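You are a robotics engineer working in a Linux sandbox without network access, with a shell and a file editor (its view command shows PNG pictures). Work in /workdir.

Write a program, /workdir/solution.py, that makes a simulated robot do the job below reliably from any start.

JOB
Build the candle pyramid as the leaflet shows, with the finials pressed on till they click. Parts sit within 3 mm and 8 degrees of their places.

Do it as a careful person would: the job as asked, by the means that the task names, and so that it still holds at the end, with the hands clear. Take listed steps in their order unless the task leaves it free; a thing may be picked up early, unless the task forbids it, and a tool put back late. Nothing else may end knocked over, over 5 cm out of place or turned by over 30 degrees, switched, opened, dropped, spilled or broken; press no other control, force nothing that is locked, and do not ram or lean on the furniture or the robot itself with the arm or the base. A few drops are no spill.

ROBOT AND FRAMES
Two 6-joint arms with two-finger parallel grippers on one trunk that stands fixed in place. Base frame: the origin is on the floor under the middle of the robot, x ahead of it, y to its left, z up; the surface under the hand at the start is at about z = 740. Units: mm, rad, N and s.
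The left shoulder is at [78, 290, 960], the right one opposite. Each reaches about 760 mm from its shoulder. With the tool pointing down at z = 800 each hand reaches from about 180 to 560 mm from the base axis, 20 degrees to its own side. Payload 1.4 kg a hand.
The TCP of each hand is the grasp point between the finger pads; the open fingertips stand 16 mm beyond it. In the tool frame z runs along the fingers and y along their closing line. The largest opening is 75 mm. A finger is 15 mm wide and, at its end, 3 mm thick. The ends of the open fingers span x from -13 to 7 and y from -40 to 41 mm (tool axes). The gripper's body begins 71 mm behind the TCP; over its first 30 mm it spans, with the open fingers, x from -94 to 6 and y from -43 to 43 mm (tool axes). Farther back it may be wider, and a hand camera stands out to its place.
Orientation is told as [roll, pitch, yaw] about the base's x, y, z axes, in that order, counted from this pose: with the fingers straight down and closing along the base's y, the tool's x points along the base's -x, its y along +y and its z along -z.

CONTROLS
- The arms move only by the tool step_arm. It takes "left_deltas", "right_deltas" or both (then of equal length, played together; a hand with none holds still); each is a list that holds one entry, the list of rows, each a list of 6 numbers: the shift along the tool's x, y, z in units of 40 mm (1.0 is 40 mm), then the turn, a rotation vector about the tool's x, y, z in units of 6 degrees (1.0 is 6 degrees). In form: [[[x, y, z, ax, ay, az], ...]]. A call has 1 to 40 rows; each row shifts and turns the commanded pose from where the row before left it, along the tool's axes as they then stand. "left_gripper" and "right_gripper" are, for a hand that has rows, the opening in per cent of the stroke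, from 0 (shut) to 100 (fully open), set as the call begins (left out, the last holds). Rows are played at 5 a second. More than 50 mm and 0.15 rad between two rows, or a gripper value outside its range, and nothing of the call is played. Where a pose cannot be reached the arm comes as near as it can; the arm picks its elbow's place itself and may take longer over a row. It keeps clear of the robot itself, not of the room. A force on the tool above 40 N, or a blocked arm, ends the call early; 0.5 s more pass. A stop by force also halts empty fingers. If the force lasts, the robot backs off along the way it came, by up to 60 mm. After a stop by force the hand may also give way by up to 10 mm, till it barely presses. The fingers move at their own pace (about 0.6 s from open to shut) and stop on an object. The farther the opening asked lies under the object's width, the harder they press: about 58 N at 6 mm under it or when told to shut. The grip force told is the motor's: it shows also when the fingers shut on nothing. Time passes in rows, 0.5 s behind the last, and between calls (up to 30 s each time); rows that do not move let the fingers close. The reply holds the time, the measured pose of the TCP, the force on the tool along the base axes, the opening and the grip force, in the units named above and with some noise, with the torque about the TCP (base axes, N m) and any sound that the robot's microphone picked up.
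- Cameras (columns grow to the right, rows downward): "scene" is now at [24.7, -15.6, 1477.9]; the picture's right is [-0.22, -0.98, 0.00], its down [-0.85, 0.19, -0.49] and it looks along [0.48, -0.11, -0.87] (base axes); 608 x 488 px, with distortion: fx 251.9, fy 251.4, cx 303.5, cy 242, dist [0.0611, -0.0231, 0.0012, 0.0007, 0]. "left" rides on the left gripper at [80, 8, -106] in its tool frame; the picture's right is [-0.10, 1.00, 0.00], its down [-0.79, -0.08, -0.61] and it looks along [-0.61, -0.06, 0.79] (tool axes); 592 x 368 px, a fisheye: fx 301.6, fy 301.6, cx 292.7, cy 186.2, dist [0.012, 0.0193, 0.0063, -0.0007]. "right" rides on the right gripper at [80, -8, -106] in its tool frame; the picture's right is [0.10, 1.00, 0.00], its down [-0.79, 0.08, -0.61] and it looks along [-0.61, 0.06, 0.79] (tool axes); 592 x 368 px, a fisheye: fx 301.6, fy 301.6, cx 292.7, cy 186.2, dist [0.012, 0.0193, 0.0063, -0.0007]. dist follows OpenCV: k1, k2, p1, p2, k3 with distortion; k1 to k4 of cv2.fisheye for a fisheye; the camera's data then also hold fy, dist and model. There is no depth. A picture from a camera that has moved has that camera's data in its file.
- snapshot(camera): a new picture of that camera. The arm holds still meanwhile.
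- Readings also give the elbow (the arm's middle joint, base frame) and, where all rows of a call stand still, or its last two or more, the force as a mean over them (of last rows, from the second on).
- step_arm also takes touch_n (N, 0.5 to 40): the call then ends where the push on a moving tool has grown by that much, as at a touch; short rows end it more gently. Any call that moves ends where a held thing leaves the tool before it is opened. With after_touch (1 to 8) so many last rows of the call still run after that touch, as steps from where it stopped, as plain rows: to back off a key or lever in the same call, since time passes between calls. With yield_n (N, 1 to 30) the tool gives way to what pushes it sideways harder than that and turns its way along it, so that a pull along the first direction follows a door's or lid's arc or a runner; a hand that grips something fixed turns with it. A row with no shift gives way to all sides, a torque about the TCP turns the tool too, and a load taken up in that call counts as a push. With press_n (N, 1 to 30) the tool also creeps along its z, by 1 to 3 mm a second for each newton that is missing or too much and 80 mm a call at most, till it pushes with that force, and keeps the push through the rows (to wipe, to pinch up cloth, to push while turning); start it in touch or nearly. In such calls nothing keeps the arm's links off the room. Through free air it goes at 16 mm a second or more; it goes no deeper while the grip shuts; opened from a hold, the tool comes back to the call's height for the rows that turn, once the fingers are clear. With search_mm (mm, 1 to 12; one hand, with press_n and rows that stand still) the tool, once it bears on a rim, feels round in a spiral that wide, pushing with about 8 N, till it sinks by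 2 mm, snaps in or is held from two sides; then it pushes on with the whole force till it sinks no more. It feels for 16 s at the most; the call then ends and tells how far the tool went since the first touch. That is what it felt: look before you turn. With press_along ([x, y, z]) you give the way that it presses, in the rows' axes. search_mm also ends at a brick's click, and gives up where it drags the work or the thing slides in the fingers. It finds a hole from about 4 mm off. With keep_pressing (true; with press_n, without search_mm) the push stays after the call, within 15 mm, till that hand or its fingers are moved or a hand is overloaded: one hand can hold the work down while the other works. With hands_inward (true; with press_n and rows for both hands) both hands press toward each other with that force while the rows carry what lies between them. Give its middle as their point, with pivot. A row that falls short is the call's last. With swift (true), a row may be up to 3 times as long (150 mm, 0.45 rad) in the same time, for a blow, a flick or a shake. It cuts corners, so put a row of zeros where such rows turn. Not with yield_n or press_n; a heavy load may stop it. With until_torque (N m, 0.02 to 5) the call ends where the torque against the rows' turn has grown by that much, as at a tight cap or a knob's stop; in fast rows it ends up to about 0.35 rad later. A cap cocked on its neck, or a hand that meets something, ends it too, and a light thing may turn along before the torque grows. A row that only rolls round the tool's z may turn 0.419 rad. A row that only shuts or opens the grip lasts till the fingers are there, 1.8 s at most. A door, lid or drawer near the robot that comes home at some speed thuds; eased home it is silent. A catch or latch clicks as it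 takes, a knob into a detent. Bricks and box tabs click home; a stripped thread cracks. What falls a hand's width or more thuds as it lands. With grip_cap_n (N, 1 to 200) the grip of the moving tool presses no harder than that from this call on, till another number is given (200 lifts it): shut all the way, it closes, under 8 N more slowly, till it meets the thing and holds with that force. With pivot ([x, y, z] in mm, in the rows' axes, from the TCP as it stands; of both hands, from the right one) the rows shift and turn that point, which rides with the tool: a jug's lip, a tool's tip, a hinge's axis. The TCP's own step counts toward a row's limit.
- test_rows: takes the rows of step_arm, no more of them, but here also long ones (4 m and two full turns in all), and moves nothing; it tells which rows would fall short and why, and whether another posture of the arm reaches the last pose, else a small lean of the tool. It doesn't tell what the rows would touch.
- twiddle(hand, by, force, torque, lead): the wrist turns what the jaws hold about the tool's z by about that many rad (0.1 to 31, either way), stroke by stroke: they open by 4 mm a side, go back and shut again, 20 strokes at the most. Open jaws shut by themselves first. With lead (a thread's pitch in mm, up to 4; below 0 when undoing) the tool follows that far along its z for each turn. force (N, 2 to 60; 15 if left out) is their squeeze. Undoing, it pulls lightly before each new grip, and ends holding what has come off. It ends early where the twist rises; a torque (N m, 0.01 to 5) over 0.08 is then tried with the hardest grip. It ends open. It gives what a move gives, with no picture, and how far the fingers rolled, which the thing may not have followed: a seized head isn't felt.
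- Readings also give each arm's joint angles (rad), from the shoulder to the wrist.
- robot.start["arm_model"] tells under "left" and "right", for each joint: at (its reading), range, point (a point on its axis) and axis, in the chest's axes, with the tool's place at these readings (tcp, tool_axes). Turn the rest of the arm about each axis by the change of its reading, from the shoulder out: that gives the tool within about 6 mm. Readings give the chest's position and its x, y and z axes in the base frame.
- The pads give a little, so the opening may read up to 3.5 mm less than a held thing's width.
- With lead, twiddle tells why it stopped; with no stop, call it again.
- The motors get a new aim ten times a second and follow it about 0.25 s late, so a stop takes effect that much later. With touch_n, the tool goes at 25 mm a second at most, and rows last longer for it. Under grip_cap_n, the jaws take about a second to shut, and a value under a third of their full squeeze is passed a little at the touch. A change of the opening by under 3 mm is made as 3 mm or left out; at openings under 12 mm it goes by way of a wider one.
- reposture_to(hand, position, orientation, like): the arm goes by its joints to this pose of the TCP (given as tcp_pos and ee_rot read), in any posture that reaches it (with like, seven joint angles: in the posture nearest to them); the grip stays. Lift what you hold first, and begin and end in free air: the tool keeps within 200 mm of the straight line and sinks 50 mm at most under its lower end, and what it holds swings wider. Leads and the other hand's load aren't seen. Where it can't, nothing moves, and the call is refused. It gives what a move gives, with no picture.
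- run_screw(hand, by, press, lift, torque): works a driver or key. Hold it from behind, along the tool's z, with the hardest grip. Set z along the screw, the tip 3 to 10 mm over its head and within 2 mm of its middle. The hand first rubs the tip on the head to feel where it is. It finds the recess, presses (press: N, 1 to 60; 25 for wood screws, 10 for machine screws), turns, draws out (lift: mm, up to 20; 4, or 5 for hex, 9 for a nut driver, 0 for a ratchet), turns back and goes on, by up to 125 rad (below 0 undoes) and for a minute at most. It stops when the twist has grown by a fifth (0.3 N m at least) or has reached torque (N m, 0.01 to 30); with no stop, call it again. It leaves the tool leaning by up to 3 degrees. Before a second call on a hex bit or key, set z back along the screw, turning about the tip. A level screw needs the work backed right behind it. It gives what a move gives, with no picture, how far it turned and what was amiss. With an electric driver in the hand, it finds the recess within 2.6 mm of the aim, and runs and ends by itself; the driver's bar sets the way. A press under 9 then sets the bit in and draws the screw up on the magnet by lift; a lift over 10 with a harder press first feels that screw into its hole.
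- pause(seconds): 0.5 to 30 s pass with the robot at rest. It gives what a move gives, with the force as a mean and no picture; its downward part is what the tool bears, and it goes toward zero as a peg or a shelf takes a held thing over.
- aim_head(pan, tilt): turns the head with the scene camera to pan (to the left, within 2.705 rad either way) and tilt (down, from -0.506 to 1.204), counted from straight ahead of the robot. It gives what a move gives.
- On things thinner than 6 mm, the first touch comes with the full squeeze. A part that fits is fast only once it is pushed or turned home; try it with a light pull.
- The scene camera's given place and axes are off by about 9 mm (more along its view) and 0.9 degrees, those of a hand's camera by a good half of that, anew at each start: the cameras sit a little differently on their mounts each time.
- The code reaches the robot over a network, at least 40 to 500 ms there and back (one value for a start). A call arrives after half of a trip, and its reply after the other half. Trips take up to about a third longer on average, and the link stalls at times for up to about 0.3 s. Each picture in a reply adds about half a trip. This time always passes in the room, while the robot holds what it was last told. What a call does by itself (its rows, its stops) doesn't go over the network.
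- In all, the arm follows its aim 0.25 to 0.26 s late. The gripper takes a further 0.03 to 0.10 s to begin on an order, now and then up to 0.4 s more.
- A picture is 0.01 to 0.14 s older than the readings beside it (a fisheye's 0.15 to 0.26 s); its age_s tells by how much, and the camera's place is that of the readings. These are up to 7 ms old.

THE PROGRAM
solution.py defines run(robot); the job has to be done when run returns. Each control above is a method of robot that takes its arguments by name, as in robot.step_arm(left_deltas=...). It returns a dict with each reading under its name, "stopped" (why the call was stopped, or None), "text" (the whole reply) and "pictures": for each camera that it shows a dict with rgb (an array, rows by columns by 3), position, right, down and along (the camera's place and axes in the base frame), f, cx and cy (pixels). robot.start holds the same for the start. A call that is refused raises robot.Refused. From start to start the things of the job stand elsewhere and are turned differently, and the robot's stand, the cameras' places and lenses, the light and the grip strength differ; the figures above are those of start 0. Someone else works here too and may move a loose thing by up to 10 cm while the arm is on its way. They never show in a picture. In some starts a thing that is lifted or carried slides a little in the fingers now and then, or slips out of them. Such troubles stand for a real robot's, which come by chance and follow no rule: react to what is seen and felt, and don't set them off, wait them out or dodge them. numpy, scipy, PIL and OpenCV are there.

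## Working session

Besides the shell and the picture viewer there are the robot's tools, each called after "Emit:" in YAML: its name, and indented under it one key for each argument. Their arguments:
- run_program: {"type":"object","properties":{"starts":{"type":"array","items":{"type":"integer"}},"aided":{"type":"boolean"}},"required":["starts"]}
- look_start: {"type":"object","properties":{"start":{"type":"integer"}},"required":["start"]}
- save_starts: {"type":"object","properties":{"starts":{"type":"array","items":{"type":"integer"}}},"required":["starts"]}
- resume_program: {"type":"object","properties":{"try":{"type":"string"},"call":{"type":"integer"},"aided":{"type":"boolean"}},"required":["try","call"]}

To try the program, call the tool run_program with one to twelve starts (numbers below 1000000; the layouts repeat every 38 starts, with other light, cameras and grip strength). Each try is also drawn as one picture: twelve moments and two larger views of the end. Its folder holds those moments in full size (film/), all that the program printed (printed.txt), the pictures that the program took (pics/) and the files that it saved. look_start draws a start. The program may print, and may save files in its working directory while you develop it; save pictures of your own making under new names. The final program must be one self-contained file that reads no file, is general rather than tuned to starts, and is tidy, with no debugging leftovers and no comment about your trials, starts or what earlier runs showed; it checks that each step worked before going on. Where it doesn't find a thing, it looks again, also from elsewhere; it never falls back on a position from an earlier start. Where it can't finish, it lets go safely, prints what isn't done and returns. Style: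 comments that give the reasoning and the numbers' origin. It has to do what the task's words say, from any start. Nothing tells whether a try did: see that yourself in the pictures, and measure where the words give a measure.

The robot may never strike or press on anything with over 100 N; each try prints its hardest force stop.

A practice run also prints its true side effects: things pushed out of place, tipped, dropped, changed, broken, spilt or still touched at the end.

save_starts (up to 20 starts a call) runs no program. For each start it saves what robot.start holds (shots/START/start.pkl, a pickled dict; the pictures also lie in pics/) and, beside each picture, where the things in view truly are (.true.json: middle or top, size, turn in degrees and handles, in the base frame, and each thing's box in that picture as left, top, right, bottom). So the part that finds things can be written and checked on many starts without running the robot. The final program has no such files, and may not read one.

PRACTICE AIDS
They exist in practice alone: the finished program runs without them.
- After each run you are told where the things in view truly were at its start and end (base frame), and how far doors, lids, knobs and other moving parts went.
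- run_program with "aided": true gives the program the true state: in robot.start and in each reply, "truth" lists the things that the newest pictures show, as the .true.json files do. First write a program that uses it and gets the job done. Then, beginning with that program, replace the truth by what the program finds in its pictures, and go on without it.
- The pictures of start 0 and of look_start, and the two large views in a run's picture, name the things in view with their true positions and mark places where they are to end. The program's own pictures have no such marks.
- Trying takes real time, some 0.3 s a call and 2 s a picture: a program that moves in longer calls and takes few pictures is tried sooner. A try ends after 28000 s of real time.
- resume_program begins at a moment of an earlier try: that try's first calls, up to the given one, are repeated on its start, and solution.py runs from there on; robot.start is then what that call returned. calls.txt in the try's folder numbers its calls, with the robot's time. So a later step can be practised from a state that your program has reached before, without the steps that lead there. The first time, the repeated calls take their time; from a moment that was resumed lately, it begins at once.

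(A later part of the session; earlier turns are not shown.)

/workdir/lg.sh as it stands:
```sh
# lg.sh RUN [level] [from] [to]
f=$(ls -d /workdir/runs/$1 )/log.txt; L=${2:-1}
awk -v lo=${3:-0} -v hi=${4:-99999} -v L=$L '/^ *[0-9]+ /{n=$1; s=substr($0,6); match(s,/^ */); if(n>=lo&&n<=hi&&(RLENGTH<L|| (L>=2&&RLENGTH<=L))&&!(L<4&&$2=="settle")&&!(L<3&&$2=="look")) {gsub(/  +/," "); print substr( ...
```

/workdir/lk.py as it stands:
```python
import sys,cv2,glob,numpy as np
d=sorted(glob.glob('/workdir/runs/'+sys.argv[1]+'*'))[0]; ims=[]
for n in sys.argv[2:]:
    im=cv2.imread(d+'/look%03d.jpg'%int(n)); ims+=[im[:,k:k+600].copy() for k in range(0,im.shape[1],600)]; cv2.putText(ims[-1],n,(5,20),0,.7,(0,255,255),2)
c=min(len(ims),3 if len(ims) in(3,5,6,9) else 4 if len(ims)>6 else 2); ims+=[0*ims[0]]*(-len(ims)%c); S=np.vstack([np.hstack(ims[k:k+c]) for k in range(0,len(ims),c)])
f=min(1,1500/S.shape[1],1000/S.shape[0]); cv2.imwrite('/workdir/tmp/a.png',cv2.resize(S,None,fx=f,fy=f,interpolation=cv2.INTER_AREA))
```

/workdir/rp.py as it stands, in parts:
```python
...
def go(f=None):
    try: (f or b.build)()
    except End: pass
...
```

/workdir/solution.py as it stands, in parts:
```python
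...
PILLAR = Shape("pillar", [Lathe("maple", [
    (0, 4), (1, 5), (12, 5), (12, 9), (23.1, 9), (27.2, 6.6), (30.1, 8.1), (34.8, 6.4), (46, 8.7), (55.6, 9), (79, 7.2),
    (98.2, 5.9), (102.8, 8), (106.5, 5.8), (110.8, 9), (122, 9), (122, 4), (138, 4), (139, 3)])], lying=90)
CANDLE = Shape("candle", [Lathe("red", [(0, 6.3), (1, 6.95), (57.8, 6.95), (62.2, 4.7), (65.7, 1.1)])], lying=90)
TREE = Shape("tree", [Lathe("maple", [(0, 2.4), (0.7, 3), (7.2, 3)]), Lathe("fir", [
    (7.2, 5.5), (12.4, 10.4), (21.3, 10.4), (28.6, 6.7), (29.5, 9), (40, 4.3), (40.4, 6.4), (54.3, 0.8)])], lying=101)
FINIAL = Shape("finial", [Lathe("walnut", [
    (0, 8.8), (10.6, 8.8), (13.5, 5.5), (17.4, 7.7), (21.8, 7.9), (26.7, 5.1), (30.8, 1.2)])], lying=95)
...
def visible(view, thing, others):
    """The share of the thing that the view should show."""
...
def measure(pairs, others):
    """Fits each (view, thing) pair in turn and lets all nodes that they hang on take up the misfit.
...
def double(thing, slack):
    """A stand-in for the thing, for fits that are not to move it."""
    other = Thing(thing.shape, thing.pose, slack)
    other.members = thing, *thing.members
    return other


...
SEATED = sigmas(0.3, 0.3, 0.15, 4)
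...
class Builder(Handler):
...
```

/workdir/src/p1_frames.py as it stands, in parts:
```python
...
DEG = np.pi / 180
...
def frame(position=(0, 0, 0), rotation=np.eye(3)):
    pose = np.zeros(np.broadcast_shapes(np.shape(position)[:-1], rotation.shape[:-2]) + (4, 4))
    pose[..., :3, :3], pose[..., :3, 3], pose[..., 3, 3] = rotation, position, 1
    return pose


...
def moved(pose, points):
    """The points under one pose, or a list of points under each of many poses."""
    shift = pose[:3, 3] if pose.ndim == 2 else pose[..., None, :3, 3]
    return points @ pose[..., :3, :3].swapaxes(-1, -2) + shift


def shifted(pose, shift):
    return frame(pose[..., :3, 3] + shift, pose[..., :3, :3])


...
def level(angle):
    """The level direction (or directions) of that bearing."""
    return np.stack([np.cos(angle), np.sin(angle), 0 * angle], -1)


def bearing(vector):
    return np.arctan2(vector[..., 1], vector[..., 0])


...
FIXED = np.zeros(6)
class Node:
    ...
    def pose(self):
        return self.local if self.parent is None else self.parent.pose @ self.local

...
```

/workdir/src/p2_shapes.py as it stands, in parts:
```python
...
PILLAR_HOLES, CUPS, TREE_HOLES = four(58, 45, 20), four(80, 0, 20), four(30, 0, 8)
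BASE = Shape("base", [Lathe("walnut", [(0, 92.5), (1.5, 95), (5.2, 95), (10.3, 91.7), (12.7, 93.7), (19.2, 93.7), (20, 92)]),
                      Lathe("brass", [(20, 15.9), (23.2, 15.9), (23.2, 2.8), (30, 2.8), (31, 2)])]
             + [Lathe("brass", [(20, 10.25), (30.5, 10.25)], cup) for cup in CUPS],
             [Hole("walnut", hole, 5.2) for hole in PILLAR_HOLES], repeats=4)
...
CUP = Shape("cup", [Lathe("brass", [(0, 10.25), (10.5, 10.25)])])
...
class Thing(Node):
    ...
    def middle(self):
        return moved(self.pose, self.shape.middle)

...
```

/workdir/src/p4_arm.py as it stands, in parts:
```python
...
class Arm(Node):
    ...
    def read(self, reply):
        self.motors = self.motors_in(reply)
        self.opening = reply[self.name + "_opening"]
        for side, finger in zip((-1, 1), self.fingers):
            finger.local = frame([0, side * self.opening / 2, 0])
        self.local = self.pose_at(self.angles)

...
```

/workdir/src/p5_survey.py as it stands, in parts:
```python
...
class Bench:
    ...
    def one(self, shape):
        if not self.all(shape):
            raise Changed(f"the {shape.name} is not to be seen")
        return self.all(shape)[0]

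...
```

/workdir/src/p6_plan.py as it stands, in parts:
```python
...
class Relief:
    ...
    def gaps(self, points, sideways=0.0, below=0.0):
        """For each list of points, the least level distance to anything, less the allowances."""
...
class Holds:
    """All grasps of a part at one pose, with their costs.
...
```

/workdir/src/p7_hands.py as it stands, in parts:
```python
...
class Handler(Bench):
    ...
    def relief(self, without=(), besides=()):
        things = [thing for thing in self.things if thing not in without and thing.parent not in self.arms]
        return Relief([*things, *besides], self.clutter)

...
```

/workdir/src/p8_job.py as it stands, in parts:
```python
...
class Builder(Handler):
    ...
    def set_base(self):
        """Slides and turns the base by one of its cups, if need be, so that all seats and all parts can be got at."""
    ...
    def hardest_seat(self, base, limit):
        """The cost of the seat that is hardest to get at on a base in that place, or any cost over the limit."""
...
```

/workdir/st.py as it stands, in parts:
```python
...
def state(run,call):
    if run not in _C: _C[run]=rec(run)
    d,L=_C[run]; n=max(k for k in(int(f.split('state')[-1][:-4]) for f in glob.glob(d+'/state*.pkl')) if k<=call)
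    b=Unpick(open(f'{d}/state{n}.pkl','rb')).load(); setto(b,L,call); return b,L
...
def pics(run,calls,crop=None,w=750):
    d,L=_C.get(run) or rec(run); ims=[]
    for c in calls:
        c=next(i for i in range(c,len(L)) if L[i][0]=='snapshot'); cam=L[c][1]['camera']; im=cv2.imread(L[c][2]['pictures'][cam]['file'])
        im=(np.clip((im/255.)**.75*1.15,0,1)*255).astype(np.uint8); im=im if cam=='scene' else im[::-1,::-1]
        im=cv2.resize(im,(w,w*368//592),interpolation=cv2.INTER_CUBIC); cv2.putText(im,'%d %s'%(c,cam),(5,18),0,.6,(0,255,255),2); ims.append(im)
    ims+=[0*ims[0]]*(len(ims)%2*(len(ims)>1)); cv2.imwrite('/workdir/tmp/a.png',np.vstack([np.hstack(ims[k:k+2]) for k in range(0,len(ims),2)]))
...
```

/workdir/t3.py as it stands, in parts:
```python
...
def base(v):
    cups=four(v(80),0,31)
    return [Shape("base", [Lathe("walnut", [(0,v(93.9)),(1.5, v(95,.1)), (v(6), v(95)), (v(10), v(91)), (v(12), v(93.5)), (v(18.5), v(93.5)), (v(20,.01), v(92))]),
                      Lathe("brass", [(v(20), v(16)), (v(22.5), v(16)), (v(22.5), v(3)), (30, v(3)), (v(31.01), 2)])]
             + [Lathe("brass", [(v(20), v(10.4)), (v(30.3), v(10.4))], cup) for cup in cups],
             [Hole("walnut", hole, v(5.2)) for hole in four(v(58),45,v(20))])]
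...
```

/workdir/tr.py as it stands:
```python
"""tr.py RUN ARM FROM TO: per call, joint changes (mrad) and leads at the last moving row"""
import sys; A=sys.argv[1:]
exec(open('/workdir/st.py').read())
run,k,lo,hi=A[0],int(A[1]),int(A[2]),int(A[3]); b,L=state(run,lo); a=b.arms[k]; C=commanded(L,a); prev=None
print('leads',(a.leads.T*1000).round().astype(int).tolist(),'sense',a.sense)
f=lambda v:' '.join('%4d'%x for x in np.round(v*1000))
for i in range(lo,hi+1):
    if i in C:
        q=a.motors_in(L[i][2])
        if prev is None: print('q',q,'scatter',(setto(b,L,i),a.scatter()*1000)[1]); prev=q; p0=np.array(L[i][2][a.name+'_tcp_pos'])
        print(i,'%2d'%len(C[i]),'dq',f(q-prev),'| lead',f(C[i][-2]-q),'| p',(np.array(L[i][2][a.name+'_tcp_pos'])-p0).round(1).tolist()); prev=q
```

```bash
cd /workdir && bash lg.sh 035_start31 4 406 453 | cut -c1-120; python tr.py 035_start31 1 410 428 | cut -c1-130 | sed -n '1,9p;$p'; cat > tmp/q3.py <<'E'
exec(open('/workdir/st.py').read())
pics('035_start31',[407,413,440,450])
E
python tmp/q3.py
```

```text
 406 CHECKPOINT tree t=814 cpu=152 mem=304
 406 SPIN -1.26
 406 FETCH pillar for [ 709.56 -137.25 748.3 ] cost 2.56
 406 pick [450.56 81.41 822.49] tilt 0 right 1.18 [ 0.71 0.62 -0.35]
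 409 settle 1 [-1.65 -0.06 -1.79] [ 0.05 -0.1 -0.17]
 411 look 61 pi73 arm [ 1.7 1. -0.4]
 412 settle 1 [1.44 1.26 0.85] [-0.35 -0.35 -0.3 ]
 414 look 62 pi59 arm [ 1.1 -6.1 -6.1]
 428 settle 13 [ -6.38 -7.43 -28.46] [ 4.97 -4.86 -0.44]
 428 TROUBLE the right arm does not get to where it is sent
 430 FETCH pillar for [ 709.56 -137.25 748.3 ] cost 2.93
 430 pick [451.63 177.33 822.67] tilt 1 right 1.56 [ 0.9 0.25 -0.35]
 445 settle 13 [1.29 2.51 3.77] [-1.43 1.15 0.38]
 447 look 63 pi66 arm [ 3.2 -4.5 0.8]
 447 TROUBLE the pillar lies otherwise than it seemed
 449 FETCH pillar for [ 709.56 -137.25 748.3 ] cost 3.17
 449 pick [450.74 85.25 822.49] tilt 1 right 1.48 [-0.03 0.93 -0.36]
 451 settle 1 [1.49 0.45 1.46] [-0.18 0.12 0.09]
 453 look 64 pi32 arm [0. 0. 0.]
 453 TROUBLE the pillar is not where it was seen
<run_path>.Trouble: no part for this step can be got at
RuntimeError: stop
leads [[-11, -11, 10, -11, 1, -5], [21, 27, 16, 20, 24, 15]] sense [ 1 -1 -1 -1  1  1]
q [ 0.77  0.49  2.02 -0.53  0.04  0.06] scatter [2.11 2.76 3.35 2.86 2.02 1.61]
410  6 dq    0    0    0    0    0    0 | lead    4   32   23  -45  -28    1 | p [0.0, 0.0, 0.0]
412  5 dq    0    3   -8    0   14    0 | lead   -3   32  -16  -20   21    2 | p [3.1, -0.1, 1.5]
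413  8 dq  -12   86   12 -197  -11    9 | lead  -27   52   38   25  -28    5 | p [17.3, 7.3, -7.2]
415  6 dq   39   37  -59   22   37  -21 | lead    4   48    9   80   23  -27 | p [15.5, 26.1, -8.7]
416  6 dq    0    0    7  -10    0   -3 | lead   -2   53   48  103   25  -28 | p [14.9, 25.6, -9.1]
417  6 dq   -7    0    1   -4    0    0 | lead  -22   57   53  112   27  -29 | p [17.8, 22.9, -8.6]
418  6 dq    8    0    5   -5    3    0 | lead    1   61   53  122   25  -30 | p [14.3, 25.5, -9.5]
428  5 dq    0    8   -9   -1    0    0 | lead   -2   81   30  169   19  -14 | p [13.8, 23.6, -10.5]
```

View /workdir/tmp/a.png

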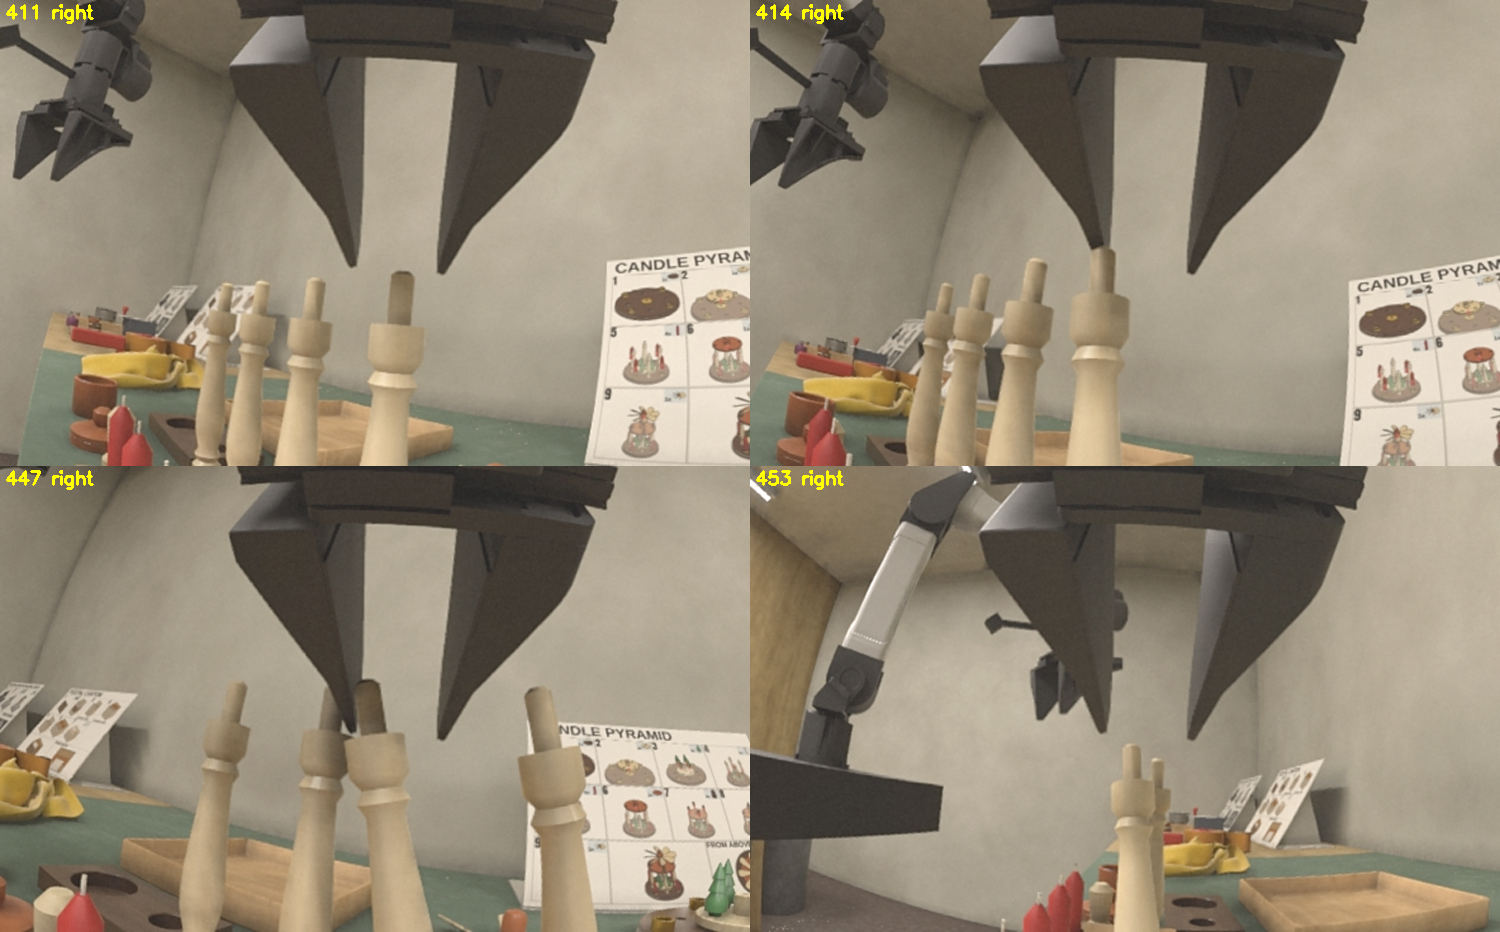

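```bash
cd /workdir && cat > tmp/q4.py <<'E'
exec(open('/workdir/st.py').read())
b,L=state('035_start31',44); base=b.one(BASE); print(base.place,bearing(base.pose[:3,0])/DEG)
base.local=shifted(base.local,np.array([662.2,-98.8,740])-base.place)
r=b.relief()
print('cups',[Holds(b.arms,Thing(CUP,frame(c),FIXED,base),r,picking=False).costs.min((1,2,3)) for c in CUPS],'hardest',b.hardest_seat(base,99))
o=b.relief([base])
for w in (90,135,180,225,270): print(w,[float(o.gaps(moved(shifted(base.pose,l*level(np.float64(w*DEG))),BASE.skin),below=-1.)) for l in (0,10,20,40,60,80)])
print([(t.shape.name,t.middle.round().tolist()[:2]) for t in b.things if np.linalg.norm(t.middle-base.middle)<260])
note=print; b.drag=lambda *a:1/0
try: b.set_base()
except ZeroDivisionError: print('would drag')
b,L=state('035_start66',44); last=None
for i,(n,k,r) in enumerate(L):
    for t in r.get('truth') or []:
        if 'tree' in t['name'] and np.hypot(t['centre'][0]-493,t['centre'][1]+84)<45 and 770<t['centre'][2]<788 and last is None: print('tree low at call',i,t['centre'],t['tilt']); last=i
E
python tmp/q4.py
```

```text
[ 598.12 -103.05  740.04] 90.64988531757831
cups [array([3.75, 3.41]), array([2.96, 2.51]), array([ inf, 2.62]), array([inf, inf])] hardest 25.0
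90 [40.0, 40.0, 20.0, 6.0, -1.0, -1.0]
135 [40.0, 40.0, 20.0, 8.0, -1.0, -1.0]
180 [40.0, 40.0, 40.0, 40.0, 20.0, 3.0]
225 [40.0, 40.0, 40.0, 20.0, 8.0, -1.0]
270 [40.0, 40.0, 40.0, 8.0, -1.0, -1.0]
[('base', [662.0, -99.0]), ('crown', [687.0, -312.0]), ('vane wheel', [610.0, 117.0]), ('long rack', [410.0, -137.0]), ('leaflet', [873.0, -109.0]), ('tree', [473.0, -94.0]), ('tree', [563.0, -286.0]), ('finial', [561.0, -239.0])]
tree low at call 350 [510.0, -60.0, 785.0] 78
```

```bash
cd /workdir && bash lg.sh 035_start66 3 225 352 | sed 's/ arm \[.*//' | grep -v "observer\|at grasp\|CHECKP\|FETCH" | cut -c1-100 | awk '{printf "%s | ", $0} NR%2==0{print ""}' | tail -42
```

```text
 227 look 32 ba68 cr78 tr76 |  230 look 33 ba67 cr78 tr63 | 
 232 opening 19.20 21 [13.8 -0.37 25.71] |  234 look 34 ba69 cr69 tr65 | 
 234 deliver SEAT [503.59 -45.63 791.45] 1.09 [ 0.34 -0.66 -0.67] |  243 look 35 cr75 ba65 tu67 tr64 | lo69 va62 ba66 tu72 tr59 | 
 251 look 36 cr74 ba61 tu65 tr65 | lo69 va62 ba69 tu72 tr54 |  251 miss [0.28 1.42] h 5.59 [ 1.03 0.32 -0. ] | 
 257 look 37 cr68 ba63 tu65 tr65 | lo69 va63 ba70 tu73 tr55 |  257 miss [-0.01 0.55] h 5.12 [0.21 0.43 0. ] | 
 258 dipped [-0.07 0.96 -1.12] |  259 dipped [ 0.1 1.04 -0.9 ] | 
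 261 look 38 ba61 tu67 tr64 | lo69 va62 ba71 tu73 tr58 |  261 seen [ 0.08 0.53 -0.8 ] | 
 266 look 39 cr74 ba67 tu64 tr76 | lo71 va64 ba70 tu74 tr64 |  266 RESULT [0.28 0.21 0.27] 0.31 | 
 268 pick [359.91 34.02 749.22] tilt 101 right 6.97 [ 0.63 0.41 -0.66] |  274 look 40 wi82 lo96 tr43 | 
 278 look 41 lo88 |  278 TROUBLE the tree is not where it was expected | 
 280 pick [358.11 38.35 749.31] tilt 101 right 9.62 [-0.15 0.3 -0.94] |  284 look 42 wi92 lo99 tr76 | 
 287 look 43 wi92 lo98 tr61 |  289 opening 19.20 21 [21. -0.11 9.39] | 
 291 look 44 wi93 lo99 tr78 |  291 deliver station [ 424. -300. 749.28] 0.92 [-0.01 -0.01 -1. ] | 
 297 look 45 cr77 lo91 tr82 |  302 pick [ 424. -300. 749.28] tilt 101 right 1.74 [-0.25 -0.25 -0.93] | 
 306 look 46 cr92 lo92 tr66 |  309 look 47 lo89 tr64 | 
 311 opening 19.50 21 [18.94 0.35 13.97] |  313 look 48 cr87 lo91 tr76 | 
 313 deliver station [ 468.29 -119.28 791.22] 1.06 [ 0.52 0.69 -0.5 ] |  324 look 49 va56 ba67 tr73 | cr60 ba68 tr67 | 
 332 look 50 va58 ba64 tr82 | cr61 ba68 tr81 |  332 RESULT [-9.06 -3.34 -3.56] 10.59 | 
 334 pick [ 458.98 -121.47 787.96] tilt 11 right 1.46 [ 0.48 -0.44 -0.76] |  339 look 51 ba71 cr78 tr82 | 
 342 look 52 ba68 cr70 tr82 |  347 opening 20.10 21 [11.06 -0.78 26.72] | 
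 349 look 53 ba27 cr76 tr60 |  349 deliver SEAT [498.79 -88.07 791.6 ] 1.05 [ 0.39 0.29 -0.87] | 
<run_path>.Trouble: the vane wheel does not come to sit | RuntimeError: stop | 
```

```bash
cd /workdir && sed -i "s/sys.argv\[1\]+'\*'/sys.argv[1]/" lk.py; python lk.py 035_start66 50 52 53; bash lg.sh 035_start66 4 339 400 | sed 's/ arm \[.*//' | grep -v "observer\|CHECKP" | cut -c1-100 | head -22;  python tr.py 035_start66 1 340 349 | cut -c1-130
```

```text
 339 look 51 ba71 cr78 tr82
 340 settle 1 [-1.2 -0.22 2.19] [ 0.46 -0.28 -0.63]
 342 look 52 ba68 cr70 tr82
 346 settle 4 [ 0.28 -0.23 0.66] [ 0.86 0.15 -0.19]
 346 at grasp [-0.28 0.23 -0.66]
 347 opening 20.10 21 [11.06 -0.78 26.72]
 349 look 53 ba27 cr76 tr60
 349 deliver SEAT [498.79 -88.07 791.6 ] 1.05 [ 0.39 0.29 -0.87]
 351 settle 0 [-0.24 -0.63 1.11] [-0.13 0.3 -0.15]
 352 settle 0 [ 0.92 -1.13 -1.43] [-0.14 0.56 0.22]
 353 settle 0 [ 0.49 -0.27 -0.39] [ 0.14 0.23 -0.33]
 356 look 54 cr80 va79 ba63 tu76 tr78 | cr71 va73 ba66 tu64 tr71
 359 settle 3 [ 0.69 -0.51 0.09] [0.25 0.28 0.02]
 366 settle 6 [-0.06 0.14 0.5 ] [-0.08 -0.15 0.18]
 368 look 55 cr69 va77 ba65 tu67 tr73 | cr70 va74 ba66 tu62 tr71
 368 miss [-0.1 -0.51] h 4.25 [-0.08 -0.53 0. ]
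 369 dipped [-1.3 -0.98 -2.53]
 371 look 56 cr69 va73 ba60 tu47 tr74 | cr70 va74 ba57 tu41 tr74
 371 seen [-1.77 0. -1.79]
 375 settle 3 [-0.16 -0.12 -0.32] [-0.1 -0.24 -0.04]
 377 look 57 cr67 va76 ba67 tu68 tr75 | cr70 va73 ba67 tu62 tr69
 377 miss [ 1.46 -0.37] h 4.78 [-0.05 -0.2 0. ]
leads [[1, -9, 6, -6, 3, 2], [16, 24, 19, 28, 20, 15]] sense [ 1 -1 -1  1 -1  1]
q [0.63 0.61 1.71 0.57 0.73 1.34] scatter [2.09 2.75 3.83 3.22 1.55 2.41]
340  6 dq    0    0    0    0    0    0 | lead  -10  -39    5  -30   20  -12 | p [0.0, 0.0, 0.0]
341  8 dq    2   73   49 -115    3   -6 | lead   15   26   24  -38   19  -17 | p [-2.2, -0.9, -37.6]
343  5 dq   -1    0    0  -12   -5    0 | lead   11   -6    5  -29  -20   -4 | p [-0.4, 1.1, -37.4]
344  5 dq    0    0    0   12    1    0 | lead   11   -6    5   22    7   -4 | p [-2.4, -0.6, -38.0]
345  5 dq    0   -1    0  -12   -9    0 | lead   10   -5    5  -27  -16   -4 | p [-1.1, 2.2, -37.8]
346  5 dq   -1    0    0    5    0    0 | lead   11   -6    5   24    8   -4 | p [-1.9, 1.2, -38.2]
347  4 dq    0    0    0   -2    0    0 | lead   11   -6    5   -9    8   -4 | p [-1.6, 1.6, -38.2]
348  9 dq   -1  -35  -20  112   -1   -3 | lead   11  -63  -29    8    9   -1 | p [-11.5, -5.8, -23.5]
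```

View /workdir/tmp/a.png

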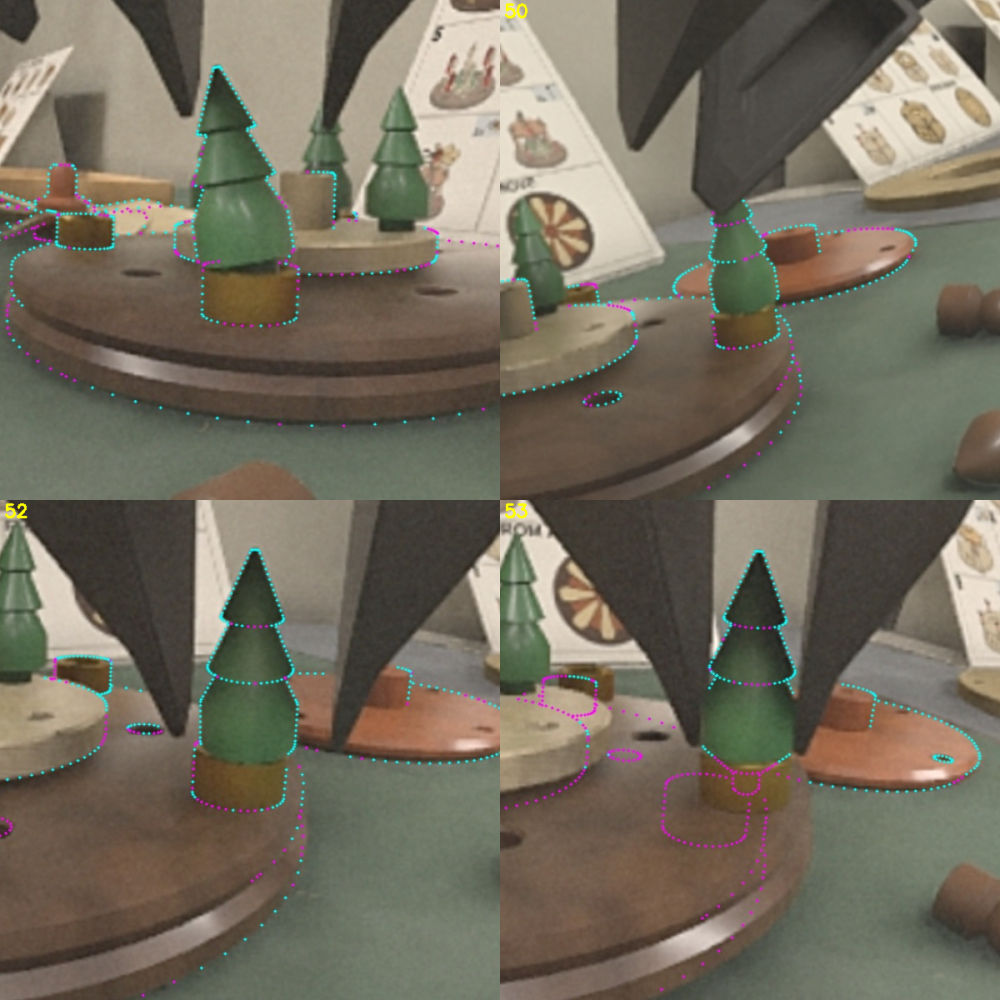

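```bash
cd /workdir && cp solution.py tmp/sol035.py && cat > tmp/insp.py <<'E'
_f=Builder.finish; OUT=[]
def finish(s,arms,seat):
    r=_f(s,arms,seat)
    if seat.parent:
        row=[]
        for p in s.things:
            if p.foot is not None and p.shape in(TREE,PILLAR,CANDLE,FINIAL):
                fs=measure([(v,double(p,SEATED*2)) for v in s.views if visible(v,p,s.things)>.4],s.things)
                row.append('%s%s'%(p.shape.name[0],'%d'%(100*max(f.quality for f in fs)) if fs else '-'))
        print(R.n,*sorted(row))
    return r
Builder.finish=finish; trouble_hook=lambda b:None; seen=lambda *a:None
go()
E
ls runs/035_start66/state* | sed 's/.*state//' | sort -n | tr '\n' ' '; python rp.py 035_start66 43 1100 tmp/insp.py 2>&1 | tail -24 | cut -c1-150;  bash lg.sh 035_start66 2 1130 | grep -A12 "FETCH vane" | head -24 | cut -c1-120
```

```text
43.pkl 91.pkl 136.pkl 192.pkl 268.pkl 391.pkl 460.pkl 499.pkl 549.pkl 589.pkl 627.pkl 686.pkl 731.pkl 776.pkl 814.pkl 853.pkl 893.pkl 953.pkl 1031.pkl 1095.pkl 91
136 t71
192 t83 t86
223 t65 t79
268 t67 t71 t77
Trouble: the tree is not where it was expected.
334 t- t60 t70
391 t10 t74 t78 t86
460 p83 t- t- t- t13
499 p88 p91 t- t- t- t26
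549 p86 p87 p88 t15 t80 t84 t86
589 p70 p79 p85 p91 t27 t68 t77 t78
627 c91 p6 p71 p75 p84 t2 t36 t68 t68
686 c- c88 p64 p69 p74 p78 t- t0 t55 t61
731 c- c85 c92 p79 p80 p82 p84 t- t6 t74 t87
776 c- c91 c92 c94 p- p- p76 p78 t- t- t62 t75
814 c- c- c- c- p- p- p- p- t- t- t- t-
853 c- c- c- c- f94 p- p- p- p- t- t- t- t-
893 c- c- c- c- f- f- p- p- p- p- t- t- t- t-
953 c- c- c- c84 f- f80 f83 p- p- p53 p61 t- t- t- t-
Trouble: the finial has slid in the fingers.
1031 c- c- c78 c95 f- f64 f74 f78 p- p- p- p- t- t- t- t-
1095 c- c- c- c- f78 f80 f83 f91 p- p- p- p- t- t- t- t-
1178 FETCH vane wheel for [489.4 -87.34 919.16] cost 1.84
1178 pick [489.95 -87.27 939.58] tilt 0 right 0.92 [ 0.48 0.31 -0.82]
1191 deliver SEAT [490.02 -87.29 942.17] 0.83 [ 0.48 0.31 -0.82]
1216 RESULT [ 0.51 0.16 -2.76] 0.24
1217 FETCH vane wheel for [488.72 -87.15 919.28] cost 1.84
1217 pick [489.29 -87.1 939.52] tilt 0 right 0.92 [ 0.48 0.31 -0.82]
1228 deliver SEAT [489.12 -87.1 942.18] 0.83 [ 0.5 0.3 -0.81]
1255 RESULT [ 0.43 0.14 -2.52] 0.20
1256 FETCH vane wheel for [488.23 -87.07 919.12] cost 1.84
1256 pick [488.74 -87.03 939.59] tilt 0 right 0.92 [ 0.48 0.31 -0.82]
1270 deliver SEAT [488.45 -87.19 942.17] 0.83 [ 0.48 0.31 -0.82]
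1291 RESULT [ 0.45 0.05 -2.69] 0.28
1292 TROUBLE the vane wheel does not come to sit
1294 FETCH vane wheel for [487.94 -87.07 919.28] cost 2.16
1294 pick [488.49 -87.13 939.58] tilt 0 left 1.07 [ 0.55 -0.61 -0.58]
1304 deliver SEAT [488.01 -87.12 942.17] 0.89 [ 0.56 -0.58 -0.59]
1333 RESULT [ 0.61 1.54 -2.27] 0.35
1334 FETCH vane wheel for [488.55 -87.61 918.95] cost 2.16
1334 pick [489.35 -86.18 939.68] tilt 0 left 1.07 [ 0.55 -0.61 -0.58]
1351 deliver SEAT [488.49 -87.46 942.13] 0.90 [ 0.55 -0.59 -0.59]
1378 RESULT [ 0.35 0.24 -2.84] 0.57
1379 FETCH vane wheel for [488.64 -87.73 919.14] cost 2.16
1379 pick [489.18 -87.5 939.29] tilt 1 left 1.07 [ 0.55 -0.6 -0.58]
1390 deliver SEAT [488.83 -87.74 942.14] 0.90 [ 0.55 -0.6 -0.58]
```

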